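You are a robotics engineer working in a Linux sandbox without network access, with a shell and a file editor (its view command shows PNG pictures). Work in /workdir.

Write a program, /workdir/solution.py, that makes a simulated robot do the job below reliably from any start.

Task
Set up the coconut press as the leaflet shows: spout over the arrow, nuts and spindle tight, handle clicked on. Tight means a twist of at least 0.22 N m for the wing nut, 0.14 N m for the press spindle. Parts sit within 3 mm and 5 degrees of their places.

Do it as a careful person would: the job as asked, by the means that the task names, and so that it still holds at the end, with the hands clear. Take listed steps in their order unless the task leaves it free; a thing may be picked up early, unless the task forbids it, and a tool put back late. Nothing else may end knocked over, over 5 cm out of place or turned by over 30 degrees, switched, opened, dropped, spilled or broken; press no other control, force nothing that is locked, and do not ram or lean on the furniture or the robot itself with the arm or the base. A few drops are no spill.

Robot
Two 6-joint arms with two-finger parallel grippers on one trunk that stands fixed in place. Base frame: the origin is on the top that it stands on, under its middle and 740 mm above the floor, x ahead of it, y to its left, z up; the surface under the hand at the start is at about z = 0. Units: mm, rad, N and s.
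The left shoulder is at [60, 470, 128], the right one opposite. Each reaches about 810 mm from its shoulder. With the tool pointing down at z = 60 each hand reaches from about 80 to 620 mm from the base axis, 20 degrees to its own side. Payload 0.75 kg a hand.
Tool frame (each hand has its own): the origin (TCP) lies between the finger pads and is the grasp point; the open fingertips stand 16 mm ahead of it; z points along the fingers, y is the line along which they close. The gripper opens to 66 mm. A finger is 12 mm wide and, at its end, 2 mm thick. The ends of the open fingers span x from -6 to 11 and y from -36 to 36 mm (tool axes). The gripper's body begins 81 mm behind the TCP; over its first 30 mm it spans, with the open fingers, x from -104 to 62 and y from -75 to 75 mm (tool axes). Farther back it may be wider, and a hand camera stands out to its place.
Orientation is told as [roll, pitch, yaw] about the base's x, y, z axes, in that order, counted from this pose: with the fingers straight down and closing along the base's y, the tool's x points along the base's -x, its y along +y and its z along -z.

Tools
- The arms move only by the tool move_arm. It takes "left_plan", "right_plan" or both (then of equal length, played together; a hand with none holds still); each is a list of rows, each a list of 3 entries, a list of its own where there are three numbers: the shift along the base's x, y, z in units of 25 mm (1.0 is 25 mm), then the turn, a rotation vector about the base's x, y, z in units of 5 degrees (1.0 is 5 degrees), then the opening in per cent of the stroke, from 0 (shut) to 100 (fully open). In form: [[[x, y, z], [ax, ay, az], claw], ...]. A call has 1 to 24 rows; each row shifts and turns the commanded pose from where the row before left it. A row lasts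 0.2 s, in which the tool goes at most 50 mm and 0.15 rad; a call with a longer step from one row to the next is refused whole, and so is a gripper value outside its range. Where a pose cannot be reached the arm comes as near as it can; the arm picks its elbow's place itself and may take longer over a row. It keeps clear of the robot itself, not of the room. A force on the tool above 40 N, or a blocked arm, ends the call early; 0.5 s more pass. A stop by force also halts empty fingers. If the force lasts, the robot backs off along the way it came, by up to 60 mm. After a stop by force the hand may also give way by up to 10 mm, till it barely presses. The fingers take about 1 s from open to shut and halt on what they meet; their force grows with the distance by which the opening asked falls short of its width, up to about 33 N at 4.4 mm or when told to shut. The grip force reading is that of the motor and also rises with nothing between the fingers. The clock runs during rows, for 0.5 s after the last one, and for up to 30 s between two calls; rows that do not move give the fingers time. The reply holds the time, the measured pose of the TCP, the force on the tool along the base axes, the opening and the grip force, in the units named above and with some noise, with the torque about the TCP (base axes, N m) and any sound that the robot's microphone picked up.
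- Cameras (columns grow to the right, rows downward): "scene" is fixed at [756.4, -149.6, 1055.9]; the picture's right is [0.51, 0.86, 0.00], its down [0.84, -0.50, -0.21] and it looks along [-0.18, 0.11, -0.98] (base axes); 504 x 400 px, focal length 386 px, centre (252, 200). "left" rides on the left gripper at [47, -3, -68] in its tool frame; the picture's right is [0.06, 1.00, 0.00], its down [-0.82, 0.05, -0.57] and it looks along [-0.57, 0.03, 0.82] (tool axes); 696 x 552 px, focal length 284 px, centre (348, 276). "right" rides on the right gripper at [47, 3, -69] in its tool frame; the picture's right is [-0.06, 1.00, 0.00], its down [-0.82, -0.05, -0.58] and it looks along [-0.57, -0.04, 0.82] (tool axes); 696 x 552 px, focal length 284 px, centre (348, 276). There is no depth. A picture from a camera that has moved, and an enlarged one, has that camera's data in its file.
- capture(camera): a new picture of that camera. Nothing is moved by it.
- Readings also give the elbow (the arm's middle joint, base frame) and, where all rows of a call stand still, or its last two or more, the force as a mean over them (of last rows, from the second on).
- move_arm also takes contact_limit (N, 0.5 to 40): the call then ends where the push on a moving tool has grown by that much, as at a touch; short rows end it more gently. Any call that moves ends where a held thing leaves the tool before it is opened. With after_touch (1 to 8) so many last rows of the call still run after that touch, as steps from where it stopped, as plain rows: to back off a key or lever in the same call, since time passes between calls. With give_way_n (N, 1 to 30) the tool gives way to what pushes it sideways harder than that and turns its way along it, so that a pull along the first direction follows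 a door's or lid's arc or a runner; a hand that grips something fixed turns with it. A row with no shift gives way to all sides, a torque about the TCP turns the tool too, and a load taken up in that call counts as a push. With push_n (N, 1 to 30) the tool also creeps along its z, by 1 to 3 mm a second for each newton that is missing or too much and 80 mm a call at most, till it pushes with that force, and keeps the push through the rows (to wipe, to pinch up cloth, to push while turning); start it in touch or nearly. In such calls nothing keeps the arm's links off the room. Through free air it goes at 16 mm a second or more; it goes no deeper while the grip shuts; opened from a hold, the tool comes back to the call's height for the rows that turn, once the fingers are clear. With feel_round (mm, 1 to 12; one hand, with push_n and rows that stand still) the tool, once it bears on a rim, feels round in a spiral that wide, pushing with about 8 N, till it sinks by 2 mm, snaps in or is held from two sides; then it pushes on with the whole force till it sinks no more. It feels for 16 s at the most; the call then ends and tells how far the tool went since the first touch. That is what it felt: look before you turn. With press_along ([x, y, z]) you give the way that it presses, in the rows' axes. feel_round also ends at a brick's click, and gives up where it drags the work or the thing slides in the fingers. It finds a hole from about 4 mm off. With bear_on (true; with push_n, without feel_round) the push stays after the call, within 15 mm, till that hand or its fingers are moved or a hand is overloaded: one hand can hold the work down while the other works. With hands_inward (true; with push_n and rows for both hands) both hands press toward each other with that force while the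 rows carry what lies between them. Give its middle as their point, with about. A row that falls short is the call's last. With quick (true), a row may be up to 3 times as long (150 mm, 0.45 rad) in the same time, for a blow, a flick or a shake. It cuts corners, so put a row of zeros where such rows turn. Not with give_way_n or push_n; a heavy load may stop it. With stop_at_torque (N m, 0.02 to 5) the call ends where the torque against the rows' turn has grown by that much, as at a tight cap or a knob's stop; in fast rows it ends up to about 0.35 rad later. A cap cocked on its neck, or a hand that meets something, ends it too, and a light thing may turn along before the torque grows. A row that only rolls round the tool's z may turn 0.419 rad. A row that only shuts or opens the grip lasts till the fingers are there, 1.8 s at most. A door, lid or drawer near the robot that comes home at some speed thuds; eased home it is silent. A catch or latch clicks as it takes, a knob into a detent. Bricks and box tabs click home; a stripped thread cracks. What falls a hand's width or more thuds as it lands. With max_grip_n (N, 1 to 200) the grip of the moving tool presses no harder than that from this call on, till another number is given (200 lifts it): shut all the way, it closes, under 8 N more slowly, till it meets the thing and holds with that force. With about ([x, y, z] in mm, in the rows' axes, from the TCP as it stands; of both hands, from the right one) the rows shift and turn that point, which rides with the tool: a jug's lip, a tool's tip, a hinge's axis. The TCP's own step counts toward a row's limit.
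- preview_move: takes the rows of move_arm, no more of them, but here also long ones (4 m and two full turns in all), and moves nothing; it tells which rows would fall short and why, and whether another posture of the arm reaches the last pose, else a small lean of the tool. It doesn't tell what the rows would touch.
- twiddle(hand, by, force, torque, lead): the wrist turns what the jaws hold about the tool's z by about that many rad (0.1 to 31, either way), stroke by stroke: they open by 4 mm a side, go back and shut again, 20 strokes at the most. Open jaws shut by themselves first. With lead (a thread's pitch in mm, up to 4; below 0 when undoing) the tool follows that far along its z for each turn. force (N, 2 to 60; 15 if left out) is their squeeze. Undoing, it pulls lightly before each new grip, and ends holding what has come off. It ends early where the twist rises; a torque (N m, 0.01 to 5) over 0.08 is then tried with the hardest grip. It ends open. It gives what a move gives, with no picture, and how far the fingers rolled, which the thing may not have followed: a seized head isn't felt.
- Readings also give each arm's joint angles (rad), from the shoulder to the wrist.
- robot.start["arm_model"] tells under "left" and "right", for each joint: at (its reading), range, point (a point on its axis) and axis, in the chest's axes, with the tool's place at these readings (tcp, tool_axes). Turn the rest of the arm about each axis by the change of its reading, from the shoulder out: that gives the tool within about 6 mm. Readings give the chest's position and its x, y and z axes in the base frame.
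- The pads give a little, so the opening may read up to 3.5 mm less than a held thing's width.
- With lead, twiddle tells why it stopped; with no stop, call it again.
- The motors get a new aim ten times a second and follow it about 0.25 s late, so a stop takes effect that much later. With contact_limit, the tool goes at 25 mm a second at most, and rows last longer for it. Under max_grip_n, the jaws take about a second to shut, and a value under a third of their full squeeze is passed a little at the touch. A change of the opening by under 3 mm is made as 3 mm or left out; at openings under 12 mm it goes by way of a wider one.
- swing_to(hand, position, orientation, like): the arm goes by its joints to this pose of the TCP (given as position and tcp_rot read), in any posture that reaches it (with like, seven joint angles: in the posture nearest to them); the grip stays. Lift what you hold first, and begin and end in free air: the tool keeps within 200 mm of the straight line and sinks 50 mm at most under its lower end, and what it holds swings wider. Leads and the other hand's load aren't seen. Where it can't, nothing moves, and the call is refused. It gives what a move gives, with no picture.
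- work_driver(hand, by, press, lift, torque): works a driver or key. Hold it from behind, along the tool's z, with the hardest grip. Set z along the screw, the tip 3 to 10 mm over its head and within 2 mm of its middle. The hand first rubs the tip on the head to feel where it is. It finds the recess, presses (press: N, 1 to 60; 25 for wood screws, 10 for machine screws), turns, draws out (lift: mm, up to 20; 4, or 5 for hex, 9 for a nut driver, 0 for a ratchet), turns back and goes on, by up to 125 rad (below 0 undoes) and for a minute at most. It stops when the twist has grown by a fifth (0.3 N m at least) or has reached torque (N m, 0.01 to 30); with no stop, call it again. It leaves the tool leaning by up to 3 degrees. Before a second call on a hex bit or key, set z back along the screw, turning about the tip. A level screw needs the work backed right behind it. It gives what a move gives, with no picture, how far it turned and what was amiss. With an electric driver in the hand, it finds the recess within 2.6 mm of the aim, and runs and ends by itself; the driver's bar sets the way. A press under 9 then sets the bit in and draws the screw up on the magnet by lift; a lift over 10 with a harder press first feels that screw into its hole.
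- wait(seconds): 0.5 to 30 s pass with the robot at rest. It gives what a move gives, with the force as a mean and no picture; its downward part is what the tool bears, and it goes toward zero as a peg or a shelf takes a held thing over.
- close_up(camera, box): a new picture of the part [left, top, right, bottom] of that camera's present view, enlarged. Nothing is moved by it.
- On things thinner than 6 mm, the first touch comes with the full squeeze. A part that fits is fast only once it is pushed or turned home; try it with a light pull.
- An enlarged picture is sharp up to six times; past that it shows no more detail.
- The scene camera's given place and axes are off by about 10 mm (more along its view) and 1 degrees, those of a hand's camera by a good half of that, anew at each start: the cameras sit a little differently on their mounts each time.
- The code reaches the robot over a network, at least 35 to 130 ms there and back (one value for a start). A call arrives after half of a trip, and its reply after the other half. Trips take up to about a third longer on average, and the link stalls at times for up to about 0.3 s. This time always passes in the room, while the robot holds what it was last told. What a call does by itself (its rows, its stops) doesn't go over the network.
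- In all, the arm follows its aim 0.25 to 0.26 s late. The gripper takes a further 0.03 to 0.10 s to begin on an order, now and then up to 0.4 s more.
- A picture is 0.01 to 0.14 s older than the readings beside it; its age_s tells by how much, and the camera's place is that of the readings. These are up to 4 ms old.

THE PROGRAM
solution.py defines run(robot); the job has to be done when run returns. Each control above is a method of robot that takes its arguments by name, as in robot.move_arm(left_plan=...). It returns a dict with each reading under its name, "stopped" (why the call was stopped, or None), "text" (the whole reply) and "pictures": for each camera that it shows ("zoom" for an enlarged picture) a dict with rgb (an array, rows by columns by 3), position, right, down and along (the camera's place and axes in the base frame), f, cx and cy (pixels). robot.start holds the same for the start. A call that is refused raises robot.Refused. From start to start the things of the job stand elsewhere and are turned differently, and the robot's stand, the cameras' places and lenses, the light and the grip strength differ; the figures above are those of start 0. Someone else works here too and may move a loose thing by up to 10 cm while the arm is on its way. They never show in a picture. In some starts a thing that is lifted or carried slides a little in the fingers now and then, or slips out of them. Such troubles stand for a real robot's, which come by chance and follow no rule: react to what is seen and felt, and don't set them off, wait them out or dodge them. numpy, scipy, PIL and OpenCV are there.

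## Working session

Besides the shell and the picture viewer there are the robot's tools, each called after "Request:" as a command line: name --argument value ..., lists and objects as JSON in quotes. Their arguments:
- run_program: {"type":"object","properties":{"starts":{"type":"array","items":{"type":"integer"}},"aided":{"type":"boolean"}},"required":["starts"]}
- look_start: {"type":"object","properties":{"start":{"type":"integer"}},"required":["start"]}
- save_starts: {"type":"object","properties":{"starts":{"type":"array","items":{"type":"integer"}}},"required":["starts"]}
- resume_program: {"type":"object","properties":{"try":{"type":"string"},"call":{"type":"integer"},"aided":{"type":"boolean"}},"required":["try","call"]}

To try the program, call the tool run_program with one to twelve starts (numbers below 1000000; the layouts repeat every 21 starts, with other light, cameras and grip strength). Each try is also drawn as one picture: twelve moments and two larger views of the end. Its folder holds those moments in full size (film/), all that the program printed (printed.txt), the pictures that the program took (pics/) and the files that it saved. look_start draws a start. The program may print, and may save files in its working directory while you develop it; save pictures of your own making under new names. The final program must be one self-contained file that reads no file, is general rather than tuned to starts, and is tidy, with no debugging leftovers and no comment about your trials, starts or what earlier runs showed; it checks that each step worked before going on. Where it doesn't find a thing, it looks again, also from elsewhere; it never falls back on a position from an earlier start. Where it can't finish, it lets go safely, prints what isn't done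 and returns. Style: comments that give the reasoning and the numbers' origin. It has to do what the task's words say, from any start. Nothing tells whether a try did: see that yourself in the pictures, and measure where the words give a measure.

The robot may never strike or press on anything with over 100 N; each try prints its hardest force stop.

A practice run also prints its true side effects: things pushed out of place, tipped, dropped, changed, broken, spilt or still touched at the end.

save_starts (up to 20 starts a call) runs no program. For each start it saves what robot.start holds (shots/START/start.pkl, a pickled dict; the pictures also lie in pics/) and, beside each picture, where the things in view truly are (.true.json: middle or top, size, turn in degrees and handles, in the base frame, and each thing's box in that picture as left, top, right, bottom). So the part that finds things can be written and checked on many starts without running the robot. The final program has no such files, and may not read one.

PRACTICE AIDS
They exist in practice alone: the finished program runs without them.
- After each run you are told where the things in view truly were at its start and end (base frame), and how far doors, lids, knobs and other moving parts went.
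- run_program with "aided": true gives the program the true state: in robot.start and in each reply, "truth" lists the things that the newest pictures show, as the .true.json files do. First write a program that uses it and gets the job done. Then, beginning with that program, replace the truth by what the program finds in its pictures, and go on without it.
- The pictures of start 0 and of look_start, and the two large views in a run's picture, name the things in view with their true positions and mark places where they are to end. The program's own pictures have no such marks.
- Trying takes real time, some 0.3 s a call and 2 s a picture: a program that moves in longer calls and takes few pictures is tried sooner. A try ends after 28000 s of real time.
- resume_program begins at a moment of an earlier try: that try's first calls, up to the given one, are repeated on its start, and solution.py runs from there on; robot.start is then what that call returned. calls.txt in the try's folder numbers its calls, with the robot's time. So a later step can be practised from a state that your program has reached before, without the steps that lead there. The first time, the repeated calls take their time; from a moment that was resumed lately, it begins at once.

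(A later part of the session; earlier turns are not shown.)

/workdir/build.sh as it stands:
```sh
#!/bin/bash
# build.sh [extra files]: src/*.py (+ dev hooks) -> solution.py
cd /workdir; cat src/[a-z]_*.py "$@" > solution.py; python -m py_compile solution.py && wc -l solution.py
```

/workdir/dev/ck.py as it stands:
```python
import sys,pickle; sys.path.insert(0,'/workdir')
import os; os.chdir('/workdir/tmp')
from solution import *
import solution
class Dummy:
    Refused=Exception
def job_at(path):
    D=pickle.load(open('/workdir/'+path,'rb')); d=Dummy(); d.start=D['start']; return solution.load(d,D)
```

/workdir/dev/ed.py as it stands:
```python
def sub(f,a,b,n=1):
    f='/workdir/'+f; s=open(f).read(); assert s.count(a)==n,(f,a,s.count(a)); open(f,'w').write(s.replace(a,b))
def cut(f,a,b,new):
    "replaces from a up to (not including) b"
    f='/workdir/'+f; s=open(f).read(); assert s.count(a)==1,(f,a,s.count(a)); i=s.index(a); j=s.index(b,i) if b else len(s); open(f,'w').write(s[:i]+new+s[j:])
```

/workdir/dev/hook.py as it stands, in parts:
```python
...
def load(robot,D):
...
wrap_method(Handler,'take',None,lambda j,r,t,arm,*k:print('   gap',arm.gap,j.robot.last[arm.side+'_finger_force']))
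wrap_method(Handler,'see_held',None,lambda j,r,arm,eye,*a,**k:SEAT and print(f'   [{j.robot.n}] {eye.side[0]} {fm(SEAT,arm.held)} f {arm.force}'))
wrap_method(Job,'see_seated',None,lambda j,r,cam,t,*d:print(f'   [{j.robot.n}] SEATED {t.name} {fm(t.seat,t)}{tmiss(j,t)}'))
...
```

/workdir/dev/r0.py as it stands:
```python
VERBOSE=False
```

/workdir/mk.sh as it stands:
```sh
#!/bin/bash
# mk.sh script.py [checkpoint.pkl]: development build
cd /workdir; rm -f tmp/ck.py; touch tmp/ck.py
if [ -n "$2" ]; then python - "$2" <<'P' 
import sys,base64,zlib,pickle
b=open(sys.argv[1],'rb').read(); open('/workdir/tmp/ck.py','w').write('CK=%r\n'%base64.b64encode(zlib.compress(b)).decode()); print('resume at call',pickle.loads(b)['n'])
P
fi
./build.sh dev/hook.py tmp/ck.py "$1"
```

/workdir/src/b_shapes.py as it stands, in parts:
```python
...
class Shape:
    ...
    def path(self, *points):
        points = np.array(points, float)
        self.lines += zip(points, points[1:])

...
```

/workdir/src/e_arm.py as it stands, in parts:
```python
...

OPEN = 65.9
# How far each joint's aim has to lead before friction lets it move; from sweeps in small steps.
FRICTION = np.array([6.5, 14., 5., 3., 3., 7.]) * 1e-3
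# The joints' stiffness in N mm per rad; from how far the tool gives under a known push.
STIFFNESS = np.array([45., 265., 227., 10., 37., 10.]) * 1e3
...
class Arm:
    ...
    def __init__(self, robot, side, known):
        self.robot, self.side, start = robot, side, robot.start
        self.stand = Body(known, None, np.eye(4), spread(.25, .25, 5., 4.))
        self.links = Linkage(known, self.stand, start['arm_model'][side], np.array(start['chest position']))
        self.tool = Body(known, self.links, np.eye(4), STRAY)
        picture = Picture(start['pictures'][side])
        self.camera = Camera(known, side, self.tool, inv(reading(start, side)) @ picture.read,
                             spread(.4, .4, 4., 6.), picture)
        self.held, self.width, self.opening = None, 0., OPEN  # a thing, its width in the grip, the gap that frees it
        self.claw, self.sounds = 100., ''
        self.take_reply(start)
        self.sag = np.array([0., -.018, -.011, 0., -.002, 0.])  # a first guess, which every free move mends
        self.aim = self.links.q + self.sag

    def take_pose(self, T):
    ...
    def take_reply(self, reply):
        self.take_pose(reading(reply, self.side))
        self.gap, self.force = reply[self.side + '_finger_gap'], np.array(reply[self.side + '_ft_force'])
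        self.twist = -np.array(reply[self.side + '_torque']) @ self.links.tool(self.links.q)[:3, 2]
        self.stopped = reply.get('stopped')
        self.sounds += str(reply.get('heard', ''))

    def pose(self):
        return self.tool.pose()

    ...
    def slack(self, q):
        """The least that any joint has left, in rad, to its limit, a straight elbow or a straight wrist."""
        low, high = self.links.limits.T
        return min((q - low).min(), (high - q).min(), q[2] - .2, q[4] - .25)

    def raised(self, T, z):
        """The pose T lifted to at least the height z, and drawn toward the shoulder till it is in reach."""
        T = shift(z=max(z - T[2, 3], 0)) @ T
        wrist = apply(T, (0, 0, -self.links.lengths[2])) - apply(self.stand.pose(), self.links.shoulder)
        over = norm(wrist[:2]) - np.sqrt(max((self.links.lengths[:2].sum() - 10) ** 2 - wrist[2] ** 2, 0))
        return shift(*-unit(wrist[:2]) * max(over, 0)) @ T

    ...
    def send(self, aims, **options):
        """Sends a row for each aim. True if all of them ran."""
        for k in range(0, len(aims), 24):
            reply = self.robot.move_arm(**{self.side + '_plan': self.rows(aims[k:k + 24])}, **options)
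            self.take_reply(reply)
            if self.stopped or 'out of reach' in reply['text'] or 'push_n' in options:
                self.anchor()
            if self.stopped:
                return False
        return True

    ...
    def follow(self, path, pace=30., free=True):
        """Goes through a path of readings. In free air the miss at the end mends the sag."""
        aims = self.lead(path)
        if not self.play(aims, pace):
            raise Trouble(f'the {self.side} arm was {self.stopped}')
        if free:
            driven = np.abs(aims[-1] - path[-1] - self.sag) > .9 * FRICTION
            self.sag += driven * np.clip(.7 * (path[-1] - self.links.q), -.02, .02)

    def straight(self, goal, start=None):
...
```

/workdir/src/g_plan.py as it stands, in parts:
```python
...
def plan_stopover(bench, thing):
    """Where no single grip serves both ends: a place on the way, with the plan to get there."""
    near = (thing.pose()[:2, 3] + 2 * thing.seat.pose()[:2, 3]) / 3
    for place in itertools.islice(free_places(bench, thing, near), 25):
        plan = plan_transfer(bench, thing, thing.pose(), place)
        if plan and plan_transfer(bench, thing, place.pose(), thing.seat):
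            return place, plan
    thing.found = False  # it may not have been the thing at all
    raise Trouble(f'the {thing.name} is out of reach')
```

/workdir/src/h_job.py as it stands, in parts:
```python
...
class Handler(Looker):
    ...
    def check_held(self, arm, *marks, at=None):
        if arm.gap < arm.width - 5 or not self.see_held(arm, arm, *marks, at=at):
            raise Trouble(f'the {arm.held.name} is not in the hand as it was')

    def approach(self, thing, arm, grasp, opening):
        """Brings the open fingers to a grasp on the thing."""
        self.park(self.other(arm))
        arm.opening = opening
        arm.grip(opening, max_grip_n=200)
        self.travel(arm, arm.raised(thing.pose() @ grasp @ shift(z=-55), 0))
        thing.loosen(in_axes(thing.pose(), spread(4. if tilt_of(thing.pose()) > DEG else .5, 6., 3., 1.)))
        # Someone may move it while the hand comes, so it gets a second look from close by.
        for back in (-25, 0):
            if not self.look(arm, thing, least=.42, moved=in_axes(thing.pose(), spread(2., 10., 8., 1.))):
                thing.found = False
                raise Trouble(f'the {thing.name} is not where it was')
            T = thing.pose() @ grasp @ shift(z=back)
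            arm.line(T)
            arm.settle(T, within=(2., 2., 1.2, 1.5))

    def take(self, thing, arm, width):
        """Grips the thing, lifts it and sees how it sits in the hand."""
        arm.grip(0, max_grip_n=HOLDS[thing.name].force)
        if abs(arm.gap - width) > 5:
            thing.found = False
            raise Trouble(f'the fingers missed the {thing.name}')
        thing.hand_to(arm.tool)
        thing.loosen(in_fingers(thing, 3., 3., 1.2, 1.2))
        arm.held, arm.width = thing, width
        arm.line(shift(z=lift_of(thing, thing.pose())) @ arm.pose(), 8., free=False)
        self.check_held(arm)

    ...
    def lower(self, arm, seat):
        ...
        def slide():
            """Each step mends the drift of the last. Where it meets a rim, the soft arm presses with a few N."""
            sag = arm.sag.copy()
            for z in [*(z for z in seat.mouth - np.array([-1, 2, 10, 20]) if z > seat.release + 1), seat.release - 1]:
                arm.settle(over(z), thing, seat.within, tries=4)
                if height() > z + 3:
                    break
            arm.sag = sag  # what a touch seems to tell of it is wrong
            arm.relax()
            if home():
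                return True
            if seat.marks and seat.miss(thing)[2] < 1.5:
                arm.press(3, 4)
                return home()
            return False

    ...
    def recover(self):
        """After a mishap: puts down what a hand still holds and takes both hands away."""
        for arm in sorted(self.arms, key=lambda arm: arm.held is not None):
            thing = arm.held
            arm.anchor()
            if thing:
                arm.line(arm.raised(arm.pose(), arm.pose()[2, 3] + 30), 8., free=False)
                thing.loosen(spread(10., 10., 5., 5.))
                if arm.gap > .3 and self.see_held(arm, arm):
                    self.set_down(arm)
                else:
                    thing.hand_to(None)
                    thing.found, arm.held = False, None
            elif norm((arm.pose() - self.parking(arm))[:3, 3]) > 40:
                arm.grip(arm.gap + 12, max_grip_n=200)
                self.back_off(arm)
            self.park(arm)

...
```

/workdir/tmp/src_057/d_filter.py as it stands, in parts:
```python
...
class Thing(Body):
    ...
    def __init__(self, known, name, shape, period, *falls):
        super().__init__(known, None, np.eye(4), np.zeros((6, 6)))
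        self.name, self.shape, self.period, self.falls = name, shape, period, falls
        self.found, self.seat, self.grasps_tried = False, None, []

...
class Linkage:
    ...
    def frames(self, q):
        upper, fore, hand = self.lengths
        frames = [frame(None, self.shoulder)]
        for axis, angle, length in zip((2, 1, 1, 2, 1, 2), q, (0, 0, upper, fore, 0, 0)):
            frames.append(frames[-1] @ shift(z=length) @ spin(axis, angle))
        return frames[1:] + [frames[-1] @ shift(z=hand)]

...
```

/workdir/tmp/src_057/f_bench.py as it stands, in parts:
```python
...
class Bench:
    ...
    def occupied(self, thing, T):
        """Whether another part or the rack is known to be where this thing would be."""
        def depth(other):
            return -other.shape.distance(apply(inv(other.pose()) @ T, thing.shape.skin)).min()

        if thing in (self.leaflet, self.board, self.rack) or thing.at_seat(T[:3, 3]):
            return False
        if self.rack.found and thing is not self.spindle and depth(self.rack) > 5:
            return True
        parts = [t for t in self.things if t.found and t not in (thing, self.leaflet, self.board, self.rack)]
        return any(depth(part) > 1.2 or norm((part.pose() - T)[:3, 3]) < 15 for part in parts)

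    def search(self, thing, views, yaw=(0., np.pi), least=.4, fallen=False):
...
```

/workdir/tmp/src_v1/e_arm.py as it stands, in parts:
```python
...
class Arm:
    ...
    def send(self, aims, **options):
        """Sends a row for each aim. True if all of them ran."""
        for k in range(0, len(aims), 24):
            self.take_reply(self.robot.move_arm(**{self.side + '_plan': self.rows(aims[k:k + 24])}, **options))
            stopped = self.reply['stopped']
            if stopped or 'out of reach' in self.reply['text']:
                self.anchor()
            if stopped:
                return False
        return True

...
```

```bash
cd /workdir && grep -n -B12 -m1 "OUT OF REACH" runs/061_start44/printed.txt | cut -c1-200; grep -n "OUT OF REACH" runs/061_start44/printed.txt | head -8; head -5 runs/061_start44/calls.txt | cut -c1-300; cat > /tmp/a.py <<'E'
import sys; sys.path.insert(0,'/workdir/dev')
from ck import *
np.set_printoptions(precision=3)
j=job_at('runs/061_start44/ck_fail.pkl')
a=j.right
print(a.links.q,a.sag,a.aim); print(a.links.limits.T); print(a.slack(a.links.q)); print(a.pose()); print([F[:3,3] for F in a.links.frames(a.links.q)])
E
python /tmp/a.py; cat dev/p1.py
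```

```text
33-   [160] SEATED pan tilt 0.1 yaw 0.7 off 0.3 h -0.7 xy [-0.2  0.1] TRUE rel [15.  0. 31.] yaw 1.0 tilt 0
34-== 1pan done at call 160, sim 268s real 331s
35-[160] take basket right lean -35/0 at [ 422.9 -315.1   10. ]
36-   [165] right sees basket 0.91 n194 moved [-0.2  0.3  0. ] [-1.3 -1.2 -0.6] err [ 6.   1.  -0.3] yaw 0.0 tilt 0.1/0
37-   [174] right sees basket 0.91 n88 moved [-3.2  1.   2.7] [-1.8 -0.4 -0.1] err [6.3 1.2 0.2] yaw 0.0 tilt 3.3/4
38-   gap 4.8 33.0
39-TOPPLED [([356.0, -312.0, 41.0], -40.0, 101)]
40-== topbasket done at call 186, sim 318s real 386s
41-[186] find basket
42-   [191] right sees basket 0.79 n168 moved [ 9.1 -2.6  0. ] [0.  1.8 1.7] err [ 6.9  1.8 -0.4] yaw 0.0 tilt 99.2/101
43-   found [ 396.4 -301.8   46.2]  err [ 6.9  1.8 -0.4] yaw 0.0 tilt 99.2/101
44-[191] take basket right lean 35/-10 at [ 396.4 -301.8   46.2]
45:   [194] OUT OF REACH
45:   [194] OUT OF REACH
47:   [197] OUT OF REACH
48:   [198] OUT OF REACH
49:   [199] OUT OF REACH
50:   [200] OUT OF REACH
51:   [201] OUT OF REACH
52:   [202] OUT OF REACH
53:   [203] OUT OF REACH
1 1.3 s swing_to
2 4.3 s move_arm
3 5.0 s swing_to
4 7.0 s move_arm
5 7.0 s close_up
[ 1.433  0.108  2.5   -1.38   1.366 -1.629] [-0.36   0.366  0.305 -0.387 -0.382  0.384] [ 1.074  0.328  2.767 -1.73   1.022 -1.417]
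[[-3.054 -1.62  -0.16  -3.054 -1.833 -3.054]
 [ 3.054  1.417  2.911  3.054  2.198  3.054]]
0.41127468558288927
[[   0.297    0.168    0.94   278.609]
 [   0.852   -0.491   -0.182 -322.194]
 [   0.431    0.855   -0.289  116.798]
 [   0.       0.       0.       1.   ]]
[array([  59.9, -470.1,  128.1]), array([  59.9, -470.1,  128.1]), array([  64.422, -437.514,  432.213]), array([  85.404, -286.304,  173.919]), array([  85.404, -286.304,  173.919]), array([  85.404, -286.304,  173.919]), array([ 274. , -323.8,  120.1])]
import json
from s1 import *
def truebench(s):
    st=pickle.load(open(f'../shots/{s}/start.pkl','rb')); r=R(); r.start=st; b=Job(r); TT={}
    for f in ('scene','left','right'):
        for x in json.load(open(f'../shots/{s}/pics/000_{f}.true.json'))['things']:
            l=TT.setdefault(x['name'],[])
            if not any(norm(np.subtract(x['centre'],y['centre']))<3 for y in l): l.append(x)
    for t in b.things:
        l=TT.get(NAMES[t.name]); k=1 if t is b.nuts[1] else 0
        if not l or len(l)<=k: continue
        x=l[k]; t.place=shift(*x['centre'])@spin(2,x['yaw']*DEG)@shift(*-np.array(OFF[t.name])); t.found=True
    if not b.rack.found: b.rack.place=b.beam.pose()@shift(20,100,-29); b.rack.found=True
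    if not b.board.found: b.board.place=shift(530,-235 if s!=2 else -275,0)@spin(2,np.pi/2); b.board.found=True
    for t,o in((b.nuts[0],(-85,-20,29)),(b.nuts[1],(-10,-20,29)),(b.spindle,(60,60,5)),(b.handle,(-50,80,29))): t.place=b.rack.pose()@shift(*o); t.found=True
    for a,y in zip(b.arms,(500,-500)): a.links.q=a.angles(shift(300,y,260)@pointing(0))
    return b
def desc(G):
    z=G[:3,2]; return f'{np.arcsin(-G[2,0])/DEG:.0f}/{np.arcsin(G[2,1])/DEG:.0f}'
if __name__=='__main__':
  for s in [int(a) for a in sys.argv[1:]] or range(20):
    b=truebench(s); t0=time.time(); B=b.workplace()
    room=min(apart(b.base.shape,between(b.base.pose(),B,k/10),t.shape,t.pose()) for k in range(11) for t in b.things if t is not b.base)
    out=f'{s} P0 {B[:2,3].round()} room {room:.0f}'
    for a in b.arms:
        try: G=b.post_grasp(a,B); out+=f' z{G[2,3]:.0f}^{desc(G)}'
        except Trouble as e: out+=' NOPOST'
    b.base.place=B
    for t,seat in b.seats(0):
        t.seat=seat; t1=time.time(); p=plan_transfer(b,t,t.pose(),seat); out+=f' | {t.name[:4]} '
        if not p:
            try:
                place,p=plan_stopover(b,t); out+=f'{p[0].side[0]}{desc(p[1])}>{place.pose()[:3,3].round()}{time.time()-t1:.0f}s>'; t.place=place.pose(); p=plan_transfer(b,t,t.pose(),seat)
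            except Trouble: pass
        out+=(f'{p[0].side[0]}{desc(p[1])}' if p else 'NONE'); t.place=seat.pose()
        if seat.thread or t is b.handle:
            a=b.nearest(t.pose()[:3,3]); th=seat.thread
            T=b.upright(a,t,th.grip+seat.release,stroke=th.stroke) if th else b.upright(a,t,20,0); out+=f' {a.side[0]}^{180-tilt_of(T)/DEG:.0f}'
    print(out,round(time.time()-t0),flush=True)
```

```bash
cd /workdir && cat > /tmp/a.py <<'E'
import sys,glob; sys.path.insert(0,'/workdir/dev')
from ck import *
np.set_printoptions(precision=2)
j=job_at('runs/061_start44/ck_topbasket.pkl')
rows=[]
for f in sorted(glob.glob('/workdir/runs/0[46][03]_*/p0*.pkl')+glob.glob('/workdir/runs/05[5-9]_*/p0*.pkl')+glob.glob('/workdir/runs/061_start4[567]/p0*.pkl')):
    d=pickle.load(open(f,'rb'))
    for a,(T,g,q) in zip(j.arms,d['arms']):
        w=a.links.frames(q)[3][:3,3]; rows.append((w[0],abs(w[1]),w[2],norm((w-a.links.shoulder)[:2]),*q))
R=np.array(rows); print(len(R)); print(R.min(0)); print(R.max(0))
print(R[np.argsort(R[:,0])][:60:3])
print(R[np.argsort(R[:,3])][:30:3])
E
python /tmp/a.py; sed -n '/^19[2-9] /p' runs/061_start44/trace.txt; cat start0/pics/000_scene.json | head -40; ls start0 start0/pics
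```

```text
7608
[-45.85   0.01 148.4  146.52  -1.46  -0.49   0.2   -1.8    0.36  -2.88]
[645.14 681.78 496.24 591.26   1.87   1.27   2.46   2.     2.02   2.89]
[[-45.85 128.25 322.79 357.83   1.87   0.25   1.67  -0.6    1.48  -1.15]
 [-35.14 129.49 321.17 353.62   1.84   0.24   1.69  -0.61   1.46  -1.15]
 [111.14  28.33 426.15 501.05   1.47   0.76   0.55  -0.72   1.69   1.32]
 [113.44   6.63 474.28 479.52  -1.46   0.73   0.44  -0.36   2.02  -1.56]
 [139.63  89.12 433.41 389.23   1.36   0.3    1.23  -0.55   1.13   1.54]
 [139.64  89.11 433.42 389.24   1.36   0.3    1.23  -0.55   1.13   1.54]
 [143.57  77.26 432.76 401.65   1.36   0.34   1.18  -0.55   1.17   1.49]
 [154.29  65.97 429.6  415.01   1.34   0.39   1.12  -0.59   1.18   1.45]
 [154.3   65.96 429.61 415.02   1.34   0.39   1.12  -0.59   1.18   1.45]
 [159.33  87.75 421.7  395.06   1.32   0.32   1.25  -0.55   1.08  -0.07]
 [159.52  87.67 421.66 395.19   1.32   0.32   1.24  -0.55   1.08  -0.07]
 [159.76  96.2  426.97 387.01   1.31   0.29   1.26  -0.53   1.08  -0.09]
 [163.62  98.77 430.57 385.54   1.3    0.28   1.26  -0.55   1.1   -0.16]
 [163.71  98.74 430.63 385.59   1.3    0.28   1.26  -0.55   1.11  -0.16]
 [165.97  79.64 428.32 404.61   1.31   0.35   1.18  -0.57   1.11   2.22]
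 [165.97  79.55 428.32 404.7    1.31   0.35   1.18  -0.57   1.11   2.22]
 [171.06  83.34 424.71 402.42   1.29   0.34   1.2   -0.57   1.08   2.22]
 [171.07  83.22 424.72 402.53   1.29   0.34   1.2   -0.57   1.08   2.22]
 [175.26  86.21 426.19 400.85   1.28   0.34   1.2   -0.53   1.12   0.62]
 [175.35  86.33 426.18 400.76   1.28   0.34   1.2   -0.53   1.12   0.62]]
[[183.22 390.97 476.44 146.52   0.57  -0.49   1.79  -0.23   1.53  -2.58]
 [186.17 391.52 476.07 148.73   0.56  -0.48   1.79  -0.23   1.53  -2.59]
 [200.81 398.65 468.52 157.9   -0.47  -0.46   1.81   0.11   1.49   2.67]
 [202.94 398.84 492.76 159.8    0.46  -0.43   1.71  -0.17   1.57  -2.72]
 [246.26 512.42 193.96 191.11  -0.22   0.04   2.46   1.61   0.73   0.81]
 [255.87 495.94 196.69 197.66  -0.13   0.04   2.44   1.66   0.68   0.82]
 [256.59 439.99 245.63 198.98   0.15  -0.12   2.36   0.19   0.93  -1.85]
 [231.7  360.87 205.38 203.59   0.57   0.03   2.41  -0.52   0.94   2.27]
 [261.9  437.63 242.16 204.59   0.16  -0.09   2.35   0.19   0.92  -1.8 ]
 [233.74 360.2  230.56 205.67   0.56  -0.05   2.36  -0.47   1.05   2.17]]
192 right rows 1 p [ 322.7 -318.1  198.4] f [0.9 0.1 0.3] tq [-0.05, 0.02, 0.02] gap 18.2 0.1
193 right rows 19 p [ 273.7 -325.2  158.3] f [ 0.7 -0.3  1.8] tq [0.0, 0.1, 0.02] gap 18.2 0.1
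194 right rows 5 p [ 273.5 -326.   121.6] f [ 0.7 -0.3  1.2] tq [-0.05, -0.01, -0.06] gap 18.2 0.0
197 right rows 5 p [ 273.5 -324.9  120.5] f [-0.9  2.2 -0.3] tq [-0.05, 0.0, -0.05] gap 18.2 0.1
198 right rows 2 p [ 273.6 -324.9  120.7] f [-0.4  1.1 -0.2] tq [-0.03, 0.03, -0.08] gap 18.2 0.0
199 right rows 2 p [ 273.6 -324.9  120.7] f [-0.8  1.   0.1] tq [-0.04, -0.04, -0.08] gap 18.2 0.0
{"position": [756.4, -149.6, 1055.9], "right": [0.5087, 0.861, 0.0], "down": [0.8423, -0.4977, -0.2068], "along": [-0.178, 0.1052, -0.9784], "f": 385.5, "cx": 252.0, "cy": 200.0, "age_s": 0.118}start0:
pics

start0/pics:
000_left.json
000_left.png
000_right.json
000_right.png
000_scene.json
000_scene.png
```

```bash
cd /workdir && cat > /tmp/a.py <<'E'
import sys,glob,pickle,numpy as np
np.set_printoptions(precision=3,suppress=True)
S=[]
for f in sorted(glob.glob('/workdir/runs/0[46][03]_*/ck_[0-9]*.pkl')):
    D=pickle.load(open(f,'rb'))
    S+=[a['sag'] for a in D['arms']]
S=np.array(S); print(len(S)); print(np.percentile(S,[0,1,50,99,100],axis=0))
E
python /tmp/a.py; grep -h "^   gap" -B4 runs/060_*/printed.txt runs/043_*/printed.txt | grep -E "take (pan|basket)|^   gap [0-6]\.[0-9] " | grep gap | sort | uniq -c | sort -k3 -n | head -40; grep -n -B25 "STOPPED" runs/061_start47/printed.txt | cut -c1-200 | tail -50
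```

```text
514
[[-0.019 -0.039 -0.044 -0.009 -0.025 -0.013]
 [-0.008 -0.03  -0.031 -0.007 -0.014 -0.01 ]
 [ 0.    -0.014 -0.011 -0.     0.     0.001]
 [ 0.008 -0.004  0.009  0.008  0.012  0.007]
 [ 0.008  0.006  0.014  0.012  0.016  0.009]]
      1    gap 0.9 29.1
      1    gap 0.9 31.3
      1    gap 0.9 32.6
      1    gap 0.9 32.7
      1    gap 0.9 32.8
      1    gap 0.9 33.6
      2    gap 0.9 32.5
      1    gap 1.0 32.8
      1    gap 1.0 33.0
      1    gap 1.0 33.2
      1    gap 1.0 33.3
      2    gap 1.0 32.7
      1    gap 1.1 29.0
      1    gap 1.1 32.1
      1    gap 1.2 32.0
      1    gap 1.2 32.6
      1    gap 1.2 33.7
      1    gap 1.9 33.0
      1    gap 2.0 33.0
      1    gap 2.2 31.6
      1    gap 2.2 33.0
      1    gap 2.6 32.5
      1    gap 2.6 32.7
      1    gap 2.6 33.1
      1    gap 2.9 31.8
      1    gap 2.9 32.7
      1    gap 2.9 33.1
      1    gap 2.9 33.4
      1    gap 3.0 32.9
      1    gap 3.1 33.5
      2    gap 3.2 33.5
      1    gap 3.3 29.4
      1    gap 3.5 32.0
      1    gap 3.5 32.8
      1    gap 4.1 32.0
      1    gap 4.2 32.9
30-   [170] right sees basket 0.89 n91 moved [-5.3  1.5  3.6] [-2.2 -1.8 -0.6] err [-3.3 -3.6  0.1] yaw 0.0 tilt 5.4/6
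31-   gap 4.8 31.0
32:   [171] STOPPED stopped in row 14 (right hand): the held thing left the tool; the commanded pose is now the measured one
--
64-   [268] right sees basket 0.10 n281 NO moved [-2.8  2.9  0. ] [13.8  1.   0.3] err [-1664.5  -181.5   740. ] yaw 0.0 tilt 0.0/90
65-   [277] right sees basket 0.62 n94 moved [ 0.8 -2.1 -0. ] [-3.6 -2.3 -0.8] err [-1602.5  -140.2   741.4] yaw 0.0 tilt 89.2/90
66-   found [ 225.7 -121.9   35.9]  err [-1602.5  -140.2   741.4] yaw 0.0 tilt 89.2/90
67-Mishap: the basket is out of reach.
68-[277] recover
69-[283] find basket
70-   [290] right sees basket 0.05 n284 NO moved [ 1.2 -0.6  0. ] [-0.1  1.2 -0.6] err [-1664.3  -181.6   740. ] yaw 0.0 tilt 0.0/90
71-   [299] right sees basket 0.61 n97 moved [ 2.1 -2.3 -0. ] [-3.6 -1.2 -1. ] err [-1602.3  -140.3   741.4] yaw 0.0 tilt 89.2/90
72-   found [ 225.8 -121.9   35.9]  err [-1602.3  -140.3   741.4] yaw 0.0 tilt 89.2/90
73-Mishap: the basket is out of reach.
74-FAILED the basket is out of reach
75-[299] recover
76-[305] take bundle right lean 60/0 at [ 442.2 -178.7   10. ]
77-   [310] right sees bundle 0.79 n118 moved [-0.5 -0.2  0. ] [ 1.7 -0.2  1.3] err [-1.4 -3.8  0. ] yaw 0.0 tilt 0.1/0
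78-   [320] right sees bundle 0.77 n96 moved [-0.4  0.  -0.3] [-0.9 -0.5 -1.8] err [-1.5 -3.9 -0.2] yaw 0.0 tilt 1.1/1
79-   gap 55.3 7.1
80-TOPPLED [([420.0, -325.0, 39.0], -47.0, 95)]
81-== topbundle done at call 331, sim 750s real 1392s
82-[331] find bundle
83-   [337] right sees bundle 0.80 n102 moved [3.9 0.9 0. ] [-0.4  3.1 -1.2] err [-2.4 -3.8 -1.9] yaw 0.0 tilt 92.5/95
84-   found [ 436.9 -309.2   38.3]  err [-2.4 -3.8 -1.9] yaw 0.0 tilt 92.5/95
85-[337] take bundle right lean 40/0 at [ 436.9 -309.2   38.3]
86-   [343] right sees bundle 0.82 n127 moved [-0.6 -0.1 -0. ] [1.1 1.7 0. ] err [-2.  -4.5 -0.9] yaw 0.0 tilt 91.8/95
87-   [364] right sees bundle 0.72 n101 moved [-0.2 -0.2 -0.2] [-1.6  0.2 -0.6] err [-1.7 -4.8 -0.2] yaw 0.0 tilt 91.7/94
88-   gap 54.7 5.6
89:   [365] STOPPED stopped in row 6 (right hand): the held thing left the tool; the commanded pose is now the measured one
90-Mishap: the right arm was stopped in row 6 (right hand): the held thing left the tool; the commanded pose is now the measured one.
91-[366] recover
92-[372] find bundle
93-   [377] right sees bundle 0.77 n102 moved [ 4.   0.8 -0. ] [-0.7  2.9 -2.1] err [-1.3 -3.7 -1.9] yaw 0.0 tilt 92.6/95
94-   found [ 427.1 -325.3   38.4]  err [-1.3 -3.7 -1.9] yaw 0.0 tilt 92.6/95
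95-[377] take bundle right lean 40/0 at [ 427.1 -325.3   38.4]
96-   gap 55.5 3.9
97-   [394] right sees base 0.80 n93 moved [ 0.2 -0.   0.4] [ 1.4 -1.   0.5] err [-0.4 -2.4 -0. ] yaw -0.0 tilt 0.0/0
98-   [394] right sees basket 0.00 n0 NO moved [0. 0. 0.] [0. 0. 0.] err [-1601.5  -140.1   741.3] yaw 0.0 tilt 89.2/90
99-   [394] r tilt 0.3 yaw 0.0 off 3.2 h 147.0 xy [ 0.3 -3.3] f [2.1 6.9 1.1]
100-   [399] right sees basket 0.00 n0 NO moved [0. 0. 0.] [0. 0. 0.] err [-1601.4  -140.1   741.3] yaw 0.0 tilt 89.2/90
101-   [399] r tilt 0.3 yaw 0.0 off 0.9 h 76.7 xy [-0.5  0.7] f [-0.9 -2.1 -3.2]
102-   [404] right sees basket 0.00 n0 NO moved [0. 0. 0.] [0. 0. 0.] err [-1601.4  -140.1   741.3] yaw 0.0 tilt 89.2/90
103-   [404] r tilt 0.5 yaw 0.0 off 1.6 h 41.4 xy [ 1.  -1.3] f [0.6 2.2 0.9]
104-   [411] right sees basket 0.00 n0 NO moved [0. 0. 0.] [0. 0. 0.] err [-1601.4  -140.1   741.3] yaw 0.0 tilt 89.2/90
105-   [411] r tilt 1.1 yaw 0.0 off 0.5 h 36.9 xy [ 0.3 -0.1] f [ 0.6 -1.4 -1.4]
106-   [416] right sees bundle 0.59 n113 moved [-0.1 -0.1 -0. ] [1.4 7.  0.5] err [ 0.7 -1.9 -0.5] yaw 0.0 tilt 0.0/0
107-   [416] right sees basket 0.00 n0 NO moved [0. 0. 0.] [0. 0. 0.] err [-1601.3  -140.1   741.3] yaw 0.0 tilt 89.2/90
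108-   drag [-58.2 -75.8] TRUE rel [-7.  1. 50.] yaw 36.0 tilt 0
109:   [427] STOPPED stopped in row 1 (right hand): the force on the tool passed its limit at 42 N (the readings are from after the stop); the commanded pose is now the measured one
```

```bash
cd /workdir && cp -r src tmp/src_061 && cat > tmp/e.py <<'E'
import sys; sys.path.insert(0,'/workdir/dev')
from ed import *
f='src/e_arm.py'
sub(f,'''# The joints' stiffness''','''# How far the aims lie from the readings under the arm's own weight; posture and load change that by up to 0.035.
SAG = np.array([0., -18., -11., 0., -2., 0.]) * 1e-3
# The joints' stiffness''')
sub(f,'''        self.sag = np.array([0., -.018, -.011, 0., -.002, 0.])  # a first guess, which every free move mends
        self.aim = self.links.q + self.sag
''','''        self.sag, self.aim = SAG, self.links.q + SAG
''')
sub(f,'''        self.gap, self.force = reply[self.side + '_finger_gap'], np.array(reply[self.side + '_ft_force'])
''','''        self.gap = reply[self.side + '_finger_gap']
''')
sub(f,'''        self.stopped = reply.get('stopped')
''','''        self.stopped = reply.get('stopped') or ('out of reach' in reply.get('text', '') and 'out of reach')
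''')
cut(f,'''        """The least that any joint has left''','''    def raised''','''        """The least that any joint has left, in rad: to its limit, a straight elbow or wrist, or the trunk."""
        (low, high), (upper, fore, _) = self.links.limits.T, self.links.lengths
        ahead = np.cos(q[0]) * (upper * np.sin(q[1]) + fore * np.sin(q[1] + q[2]))
        above = upper * np.cos(q[1]) + fore * np.cos(q[1] + q[2])
        # The trunk lies behind and below the shoulders, and the robot won't let a wrist come near it.
        trunk = (np.hypot(max(ahead, 0), max(above, 0)) - 90) / fore
        return min((q - low).min(), (high - q).min(), q[2] - .2, q[4] - .25, trunk)

''')
sub(f,'''            reply = self.robot.move_arm(**{self.side + '_plan': self.rows(aims[k:k + 24])}, **options)
            self.take_reply(reply)
            if self.stopped or 'out of reach' in reply['text'] or 'push_n' in options:
''','''            self.take_reply(self.robot.move_arm(**{self.side + '_plan': self.rows(aims[k:k + 24])}, **options))
            if self.stopped or 'push_n' in options:
''')
sub(f,'''            self.sag += driven * np.clip(.7 * (path[-1] - self.links.q), -.02, .02)
''','''            mended = self.sag + driven * np.clip(.7 * (path[-1] - self.links.q), -.02, .02)
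            self.sag = np.clip(mended, SAG - .05, SAG + .05)  # any more would be a touch, not sag
''')
f='src/h_job.py'
sub(f,"sag = arm.sag.copy()","sag = arm.sag")
sub(f,"if arm.gap < arm.width - 5 or not","if arm.gap < max(arm.width - 5, SHUT) or not")
sub(f,"        if abs(arm.gap - width) > 5:\n            thing.found","        if not max(width - 5, SHUT) < arm.gap < width + 5:\n            thing.found")
sub(f,"if arm.gap > .3 and","if arm.gap > SHUT and")
sub('src/e_arm.py',"OPEN = 65.9\n","OPEN, SHUT = 65.9, .3  # as the gap reads; the thinnest wall, the pan's, reads 0.9\n")
sub('src/d_filter.py',"self.found, self.seat, self.grasps_tried = False, None, []","self.found, self.seat, self.grasps_tried, self.mimics = False, None, [], []")
sub('src/g_plan.py',"    thing.found = False  # it may not have been the thing at all\n","    thing.found = False\n    thing.mimics.append(thing.pose())  # it may not have been the thing at all, so the search goes on elsewhere\n")
sub('src/f_bench.py','''"""Whether another part or the rack is known to be where this thing would be."""''','''"""Whether another part, the rack or a look-alike is known to be where this thing would be."""''')
sub('src/f_bench.py','''        if self.rack.found and thing is not self.spindle and depth(self.rack) > 5:
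            return True
''','''        if self.rack.found and thing is not self.spindle and depth(self.rack) > 5:
            return True
        if any(norm((T - M)[:3, 3]) < 15 for M in thing.mimics):
            return True
''')
sub('dev/hook.py',"f {arm.force}","f {j.robot.last[arm.side+\"_ft_force\"]}")
E
python tmp/e.py && grep -n "\.force" dev/hook.py src/*.py; sed -i "s/f {j.robot.last\[arm.side+\"_ft_force\"\]}/f {j.robot.last[arm.side+\"_ft_force\"]}/" dev/hook.py; ./mk.sh dev/r0.py; python --version; cd dev; (timeout 550 python p1.py 0 1 2 3 4 5 6 7 8 9 > /tmp/p1a.txt 2>&1 &  timeout 550 python p1.py 10 11 12 13 14 15 16 17 18 19 > /tmp/p1b.txt 2>&1; wait); cat /tmp/p1a.txt /tmp/p1b.txt
```

```text
src/g_plan.py:92:        self.width, self.opening, self.force = width, min(width + play, OPEN), force
src/h_job.py:230:        arm.grip(0, max_grip_n=HOLDS[thing.name].force)
2274 solution.py
Python 3.13.15
0 P0 [362.  24.] room 11 z57^50/0 z47^50/0 | pan r10/0 | bask r20/0 | bund r40/0 | plat r30/0 | beam l20/4 | wing l25/0 r^0 | wing l0/0 l^0 | spin l20/0 l^1 | hand l20/0 l^5 6
1 P0 [354.  27.] room 11 z57^50/0 z57^50/0 | pan r10/0 | bask r20/0 | bund r25/0 | plat r30/0 | beam l25/4 | wing l25/0 r^0 | wing l0/0 l^0 | spin l20/0 l^0 | hand l15/0 l^3 6
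2 P0 [348.  26.] room 11 z57^50/0 z47^50/0 | pan r0/0>[ 540. -240.   10.]4s>r10/0 | bask r20/0 | bund r20/0 | plat r20/0 | beam l30/0 | wing l25/0 r^0 | wing l0/0 l^0 | spin l20/0 l^0 | hand l15/0 l^2 10
3 P0 [386. -23.] room 11 z57^50/0 z47^50/0 | pan r10/0 | bask r15/0 | bund r20/0 | plat r15/0 | beam l35/4 | wing l40/0 r^0 | wing l10/0 l^0 | spin l30/0 r^5 | hand l35/0 r^9 5
4 P0 [362.  25.] room 11 z57^50/0 z78^60/0 | pan r10/0 | bask r20/0 | bund r25/0 | plat r20/0 | beam l15/8 | wing l25/0 r^0 | wing l0/0 l^0 | spin l20/0 l^1 | hand l20/0 l^5 6
5 P0 [363.  26.] room 11 z57^50/0 z58^60/0 | pan r30/0>[ 340. -440.    0.]3s>r10/0 | bask r20/0 | bund r25/0 | plat r30/0 | beam l30/0 | wing l25/0 r^0 | wing l0/0 l^0 | spin l20/0 l^1 | hand l20/0 l^5 9
6 P0 [369.  24.] room 11 z57^50/0 z47^50/0 | pan r10/0 | bask r20/0 | bund r25/0 | plat r30/0 | beam l15/8 | wing l25/0 r^0 | wing l0/0 l^0 | spin l20/0 l^2 | hand l20/0 l^6 7
7 P0 [361.  23.] room 11 z67^40/0 z47^50/0 | pan r10/-5 | bask r20/0 | bund r25/0 | plat r30/0 | beam l25/0 | wing l25/0 r^0 | wing l0/0 l^0 | spin l20/0 l^1 | hand l20/0 l^5 7
8 P0 [346.  26.] room 11 z67^50/0 z47^50/0 | pan r10/0 | bask r20/0 | bund r45/0 | plat r20/0 | beam l20/0 | wing l30/0 r^0 | wing l0/0 l^0 | spin l20/0 l^0 | hand l15/0 l^2 6
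9 P0 [364.  26.] room 11 z57^50/0 z47^50/0 | pan r10/0 | bask r20/0 | bund r25/0 | plat r30/0 | beam l30/0 | wing l30/0 r^0 | wing l0/0 l^0 | spin l20/0 l^1 | hand l20/0 l^5 6
10 P0 [378.  23.] room 11 z47^50/0 z48^60/0 | pan r0/0>[ 460. -200.   10.]2s>r10/0 | bask r20/0 | bund r25/0 | plat r30/0 | beam l20/4 | wing l30/0 r^0 | wing l0/0 l^0 | spin l20/0 l^4 | hand l20/0 l^7 8
11 P0 [369.  24.] room 11 z57^50/0 z68^60/0 | pan r0/0>[ 460. -200.   10.]1s>r10/0 | bask r20/0 | bund l45/0>[500.  80.   0.]1s>l15/0 | plat r30/0 | beam l15/4 | wing l30/0 r^0 | wing l0/0 l^0 | spin l20/0 l^2 | hand l20/0 l^6 8
12 P0 [353.  24.] room 11 z57^50/0 z48^60/0 | pan r10/0 | bask r20/0 | bund r25/0 | plat r20/0 | beam l15/8 | wing l25/0 r^0 | wing l0/0 l^0 | spin l20/0 l^0 | hand l20/0 l^4 6
13 P0 [360.  26.] room 11 z57^50/0 z47^50/0 | pan r30/0>[ 300. -400.    0.]3s>r10/0 | bask r20/0 | bund r25/0 | plat r30/0 | beam l15/8 | wing l25/0 r^0 | wing l0/0 l^0 | spin l20/0 l^1 | hand l15/0 l^4 9
14 P0 [368.  23.] room 11 z67^40/0 z47^50/0 | pan r10/0 | bask r20/0 | bund r25/0 | plat r30/0 | beam l20/0 | wing l25/0 r^0 | wing l0/0 l^0 | spin l20/0 l^2 | hand l20/0 l^6 7
15 P0 [384.  25.] room 11 z67^40/0 z47^50/0 | pan r-10/-5>[ 300. -400.    0.]4s>r10/0 | bask r20/0 | bund r25/0 | plat r35/0 | beam l30/0 | wing l30/0 r^0 | wing l0/0 l^0 | spin l20/0 l^4 | hand l25/0 l^8 11
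16 P0 [372.  27.] room 11 z57^50/0 z48^60/0 | pan r30/0>[540. -40.   0.]3s>r10/0 | bask r20/0 | bund r25/0 | plat r35/0 | beam l25/4 | wing l25/0 r^0 | wing l0/0 l^0 | spin l20/0 l^2 | hand l20/0 l^6 11
17 P0 [379.  26.] room 11 z67^50/0 z47^50/0 | pan r10/-10 | bask r20/0 | bund r25/0 | plat r35/0 | beam l30/4 | wing l30/0 r^0 | wing l0/0 l^0 | spin l20/0 l^3 | hand l20/0 l^7 7
18 P0 [363.  26.] room 11 z57^50/0 z67^50/0 | pan r10/10 | bask r20/0 | bund r25/0 | plat r35/0 | beam l25/4 | wing l25/0 r^0 | wing l0/0 l^0 | spin l20/0 l^1 | hand l20/0 l^5 7
19 P0 [363.  27.] room 11 z57^50/0 z47^50/0 | pan r20/0>[ 300. -400.    0.]3s>r10/0 | bask r20/0 | bund r25/0 | plat r30/0 | beam l15/8 | wing l25/0 r^0 | wing l0/0 l^0 | spin l20/0 l^1 | hand l15/0 l^4 9
```

```bash
cd /workdir && ./mk.sh dev/r0.py
```

```text
2274 solution.py
```

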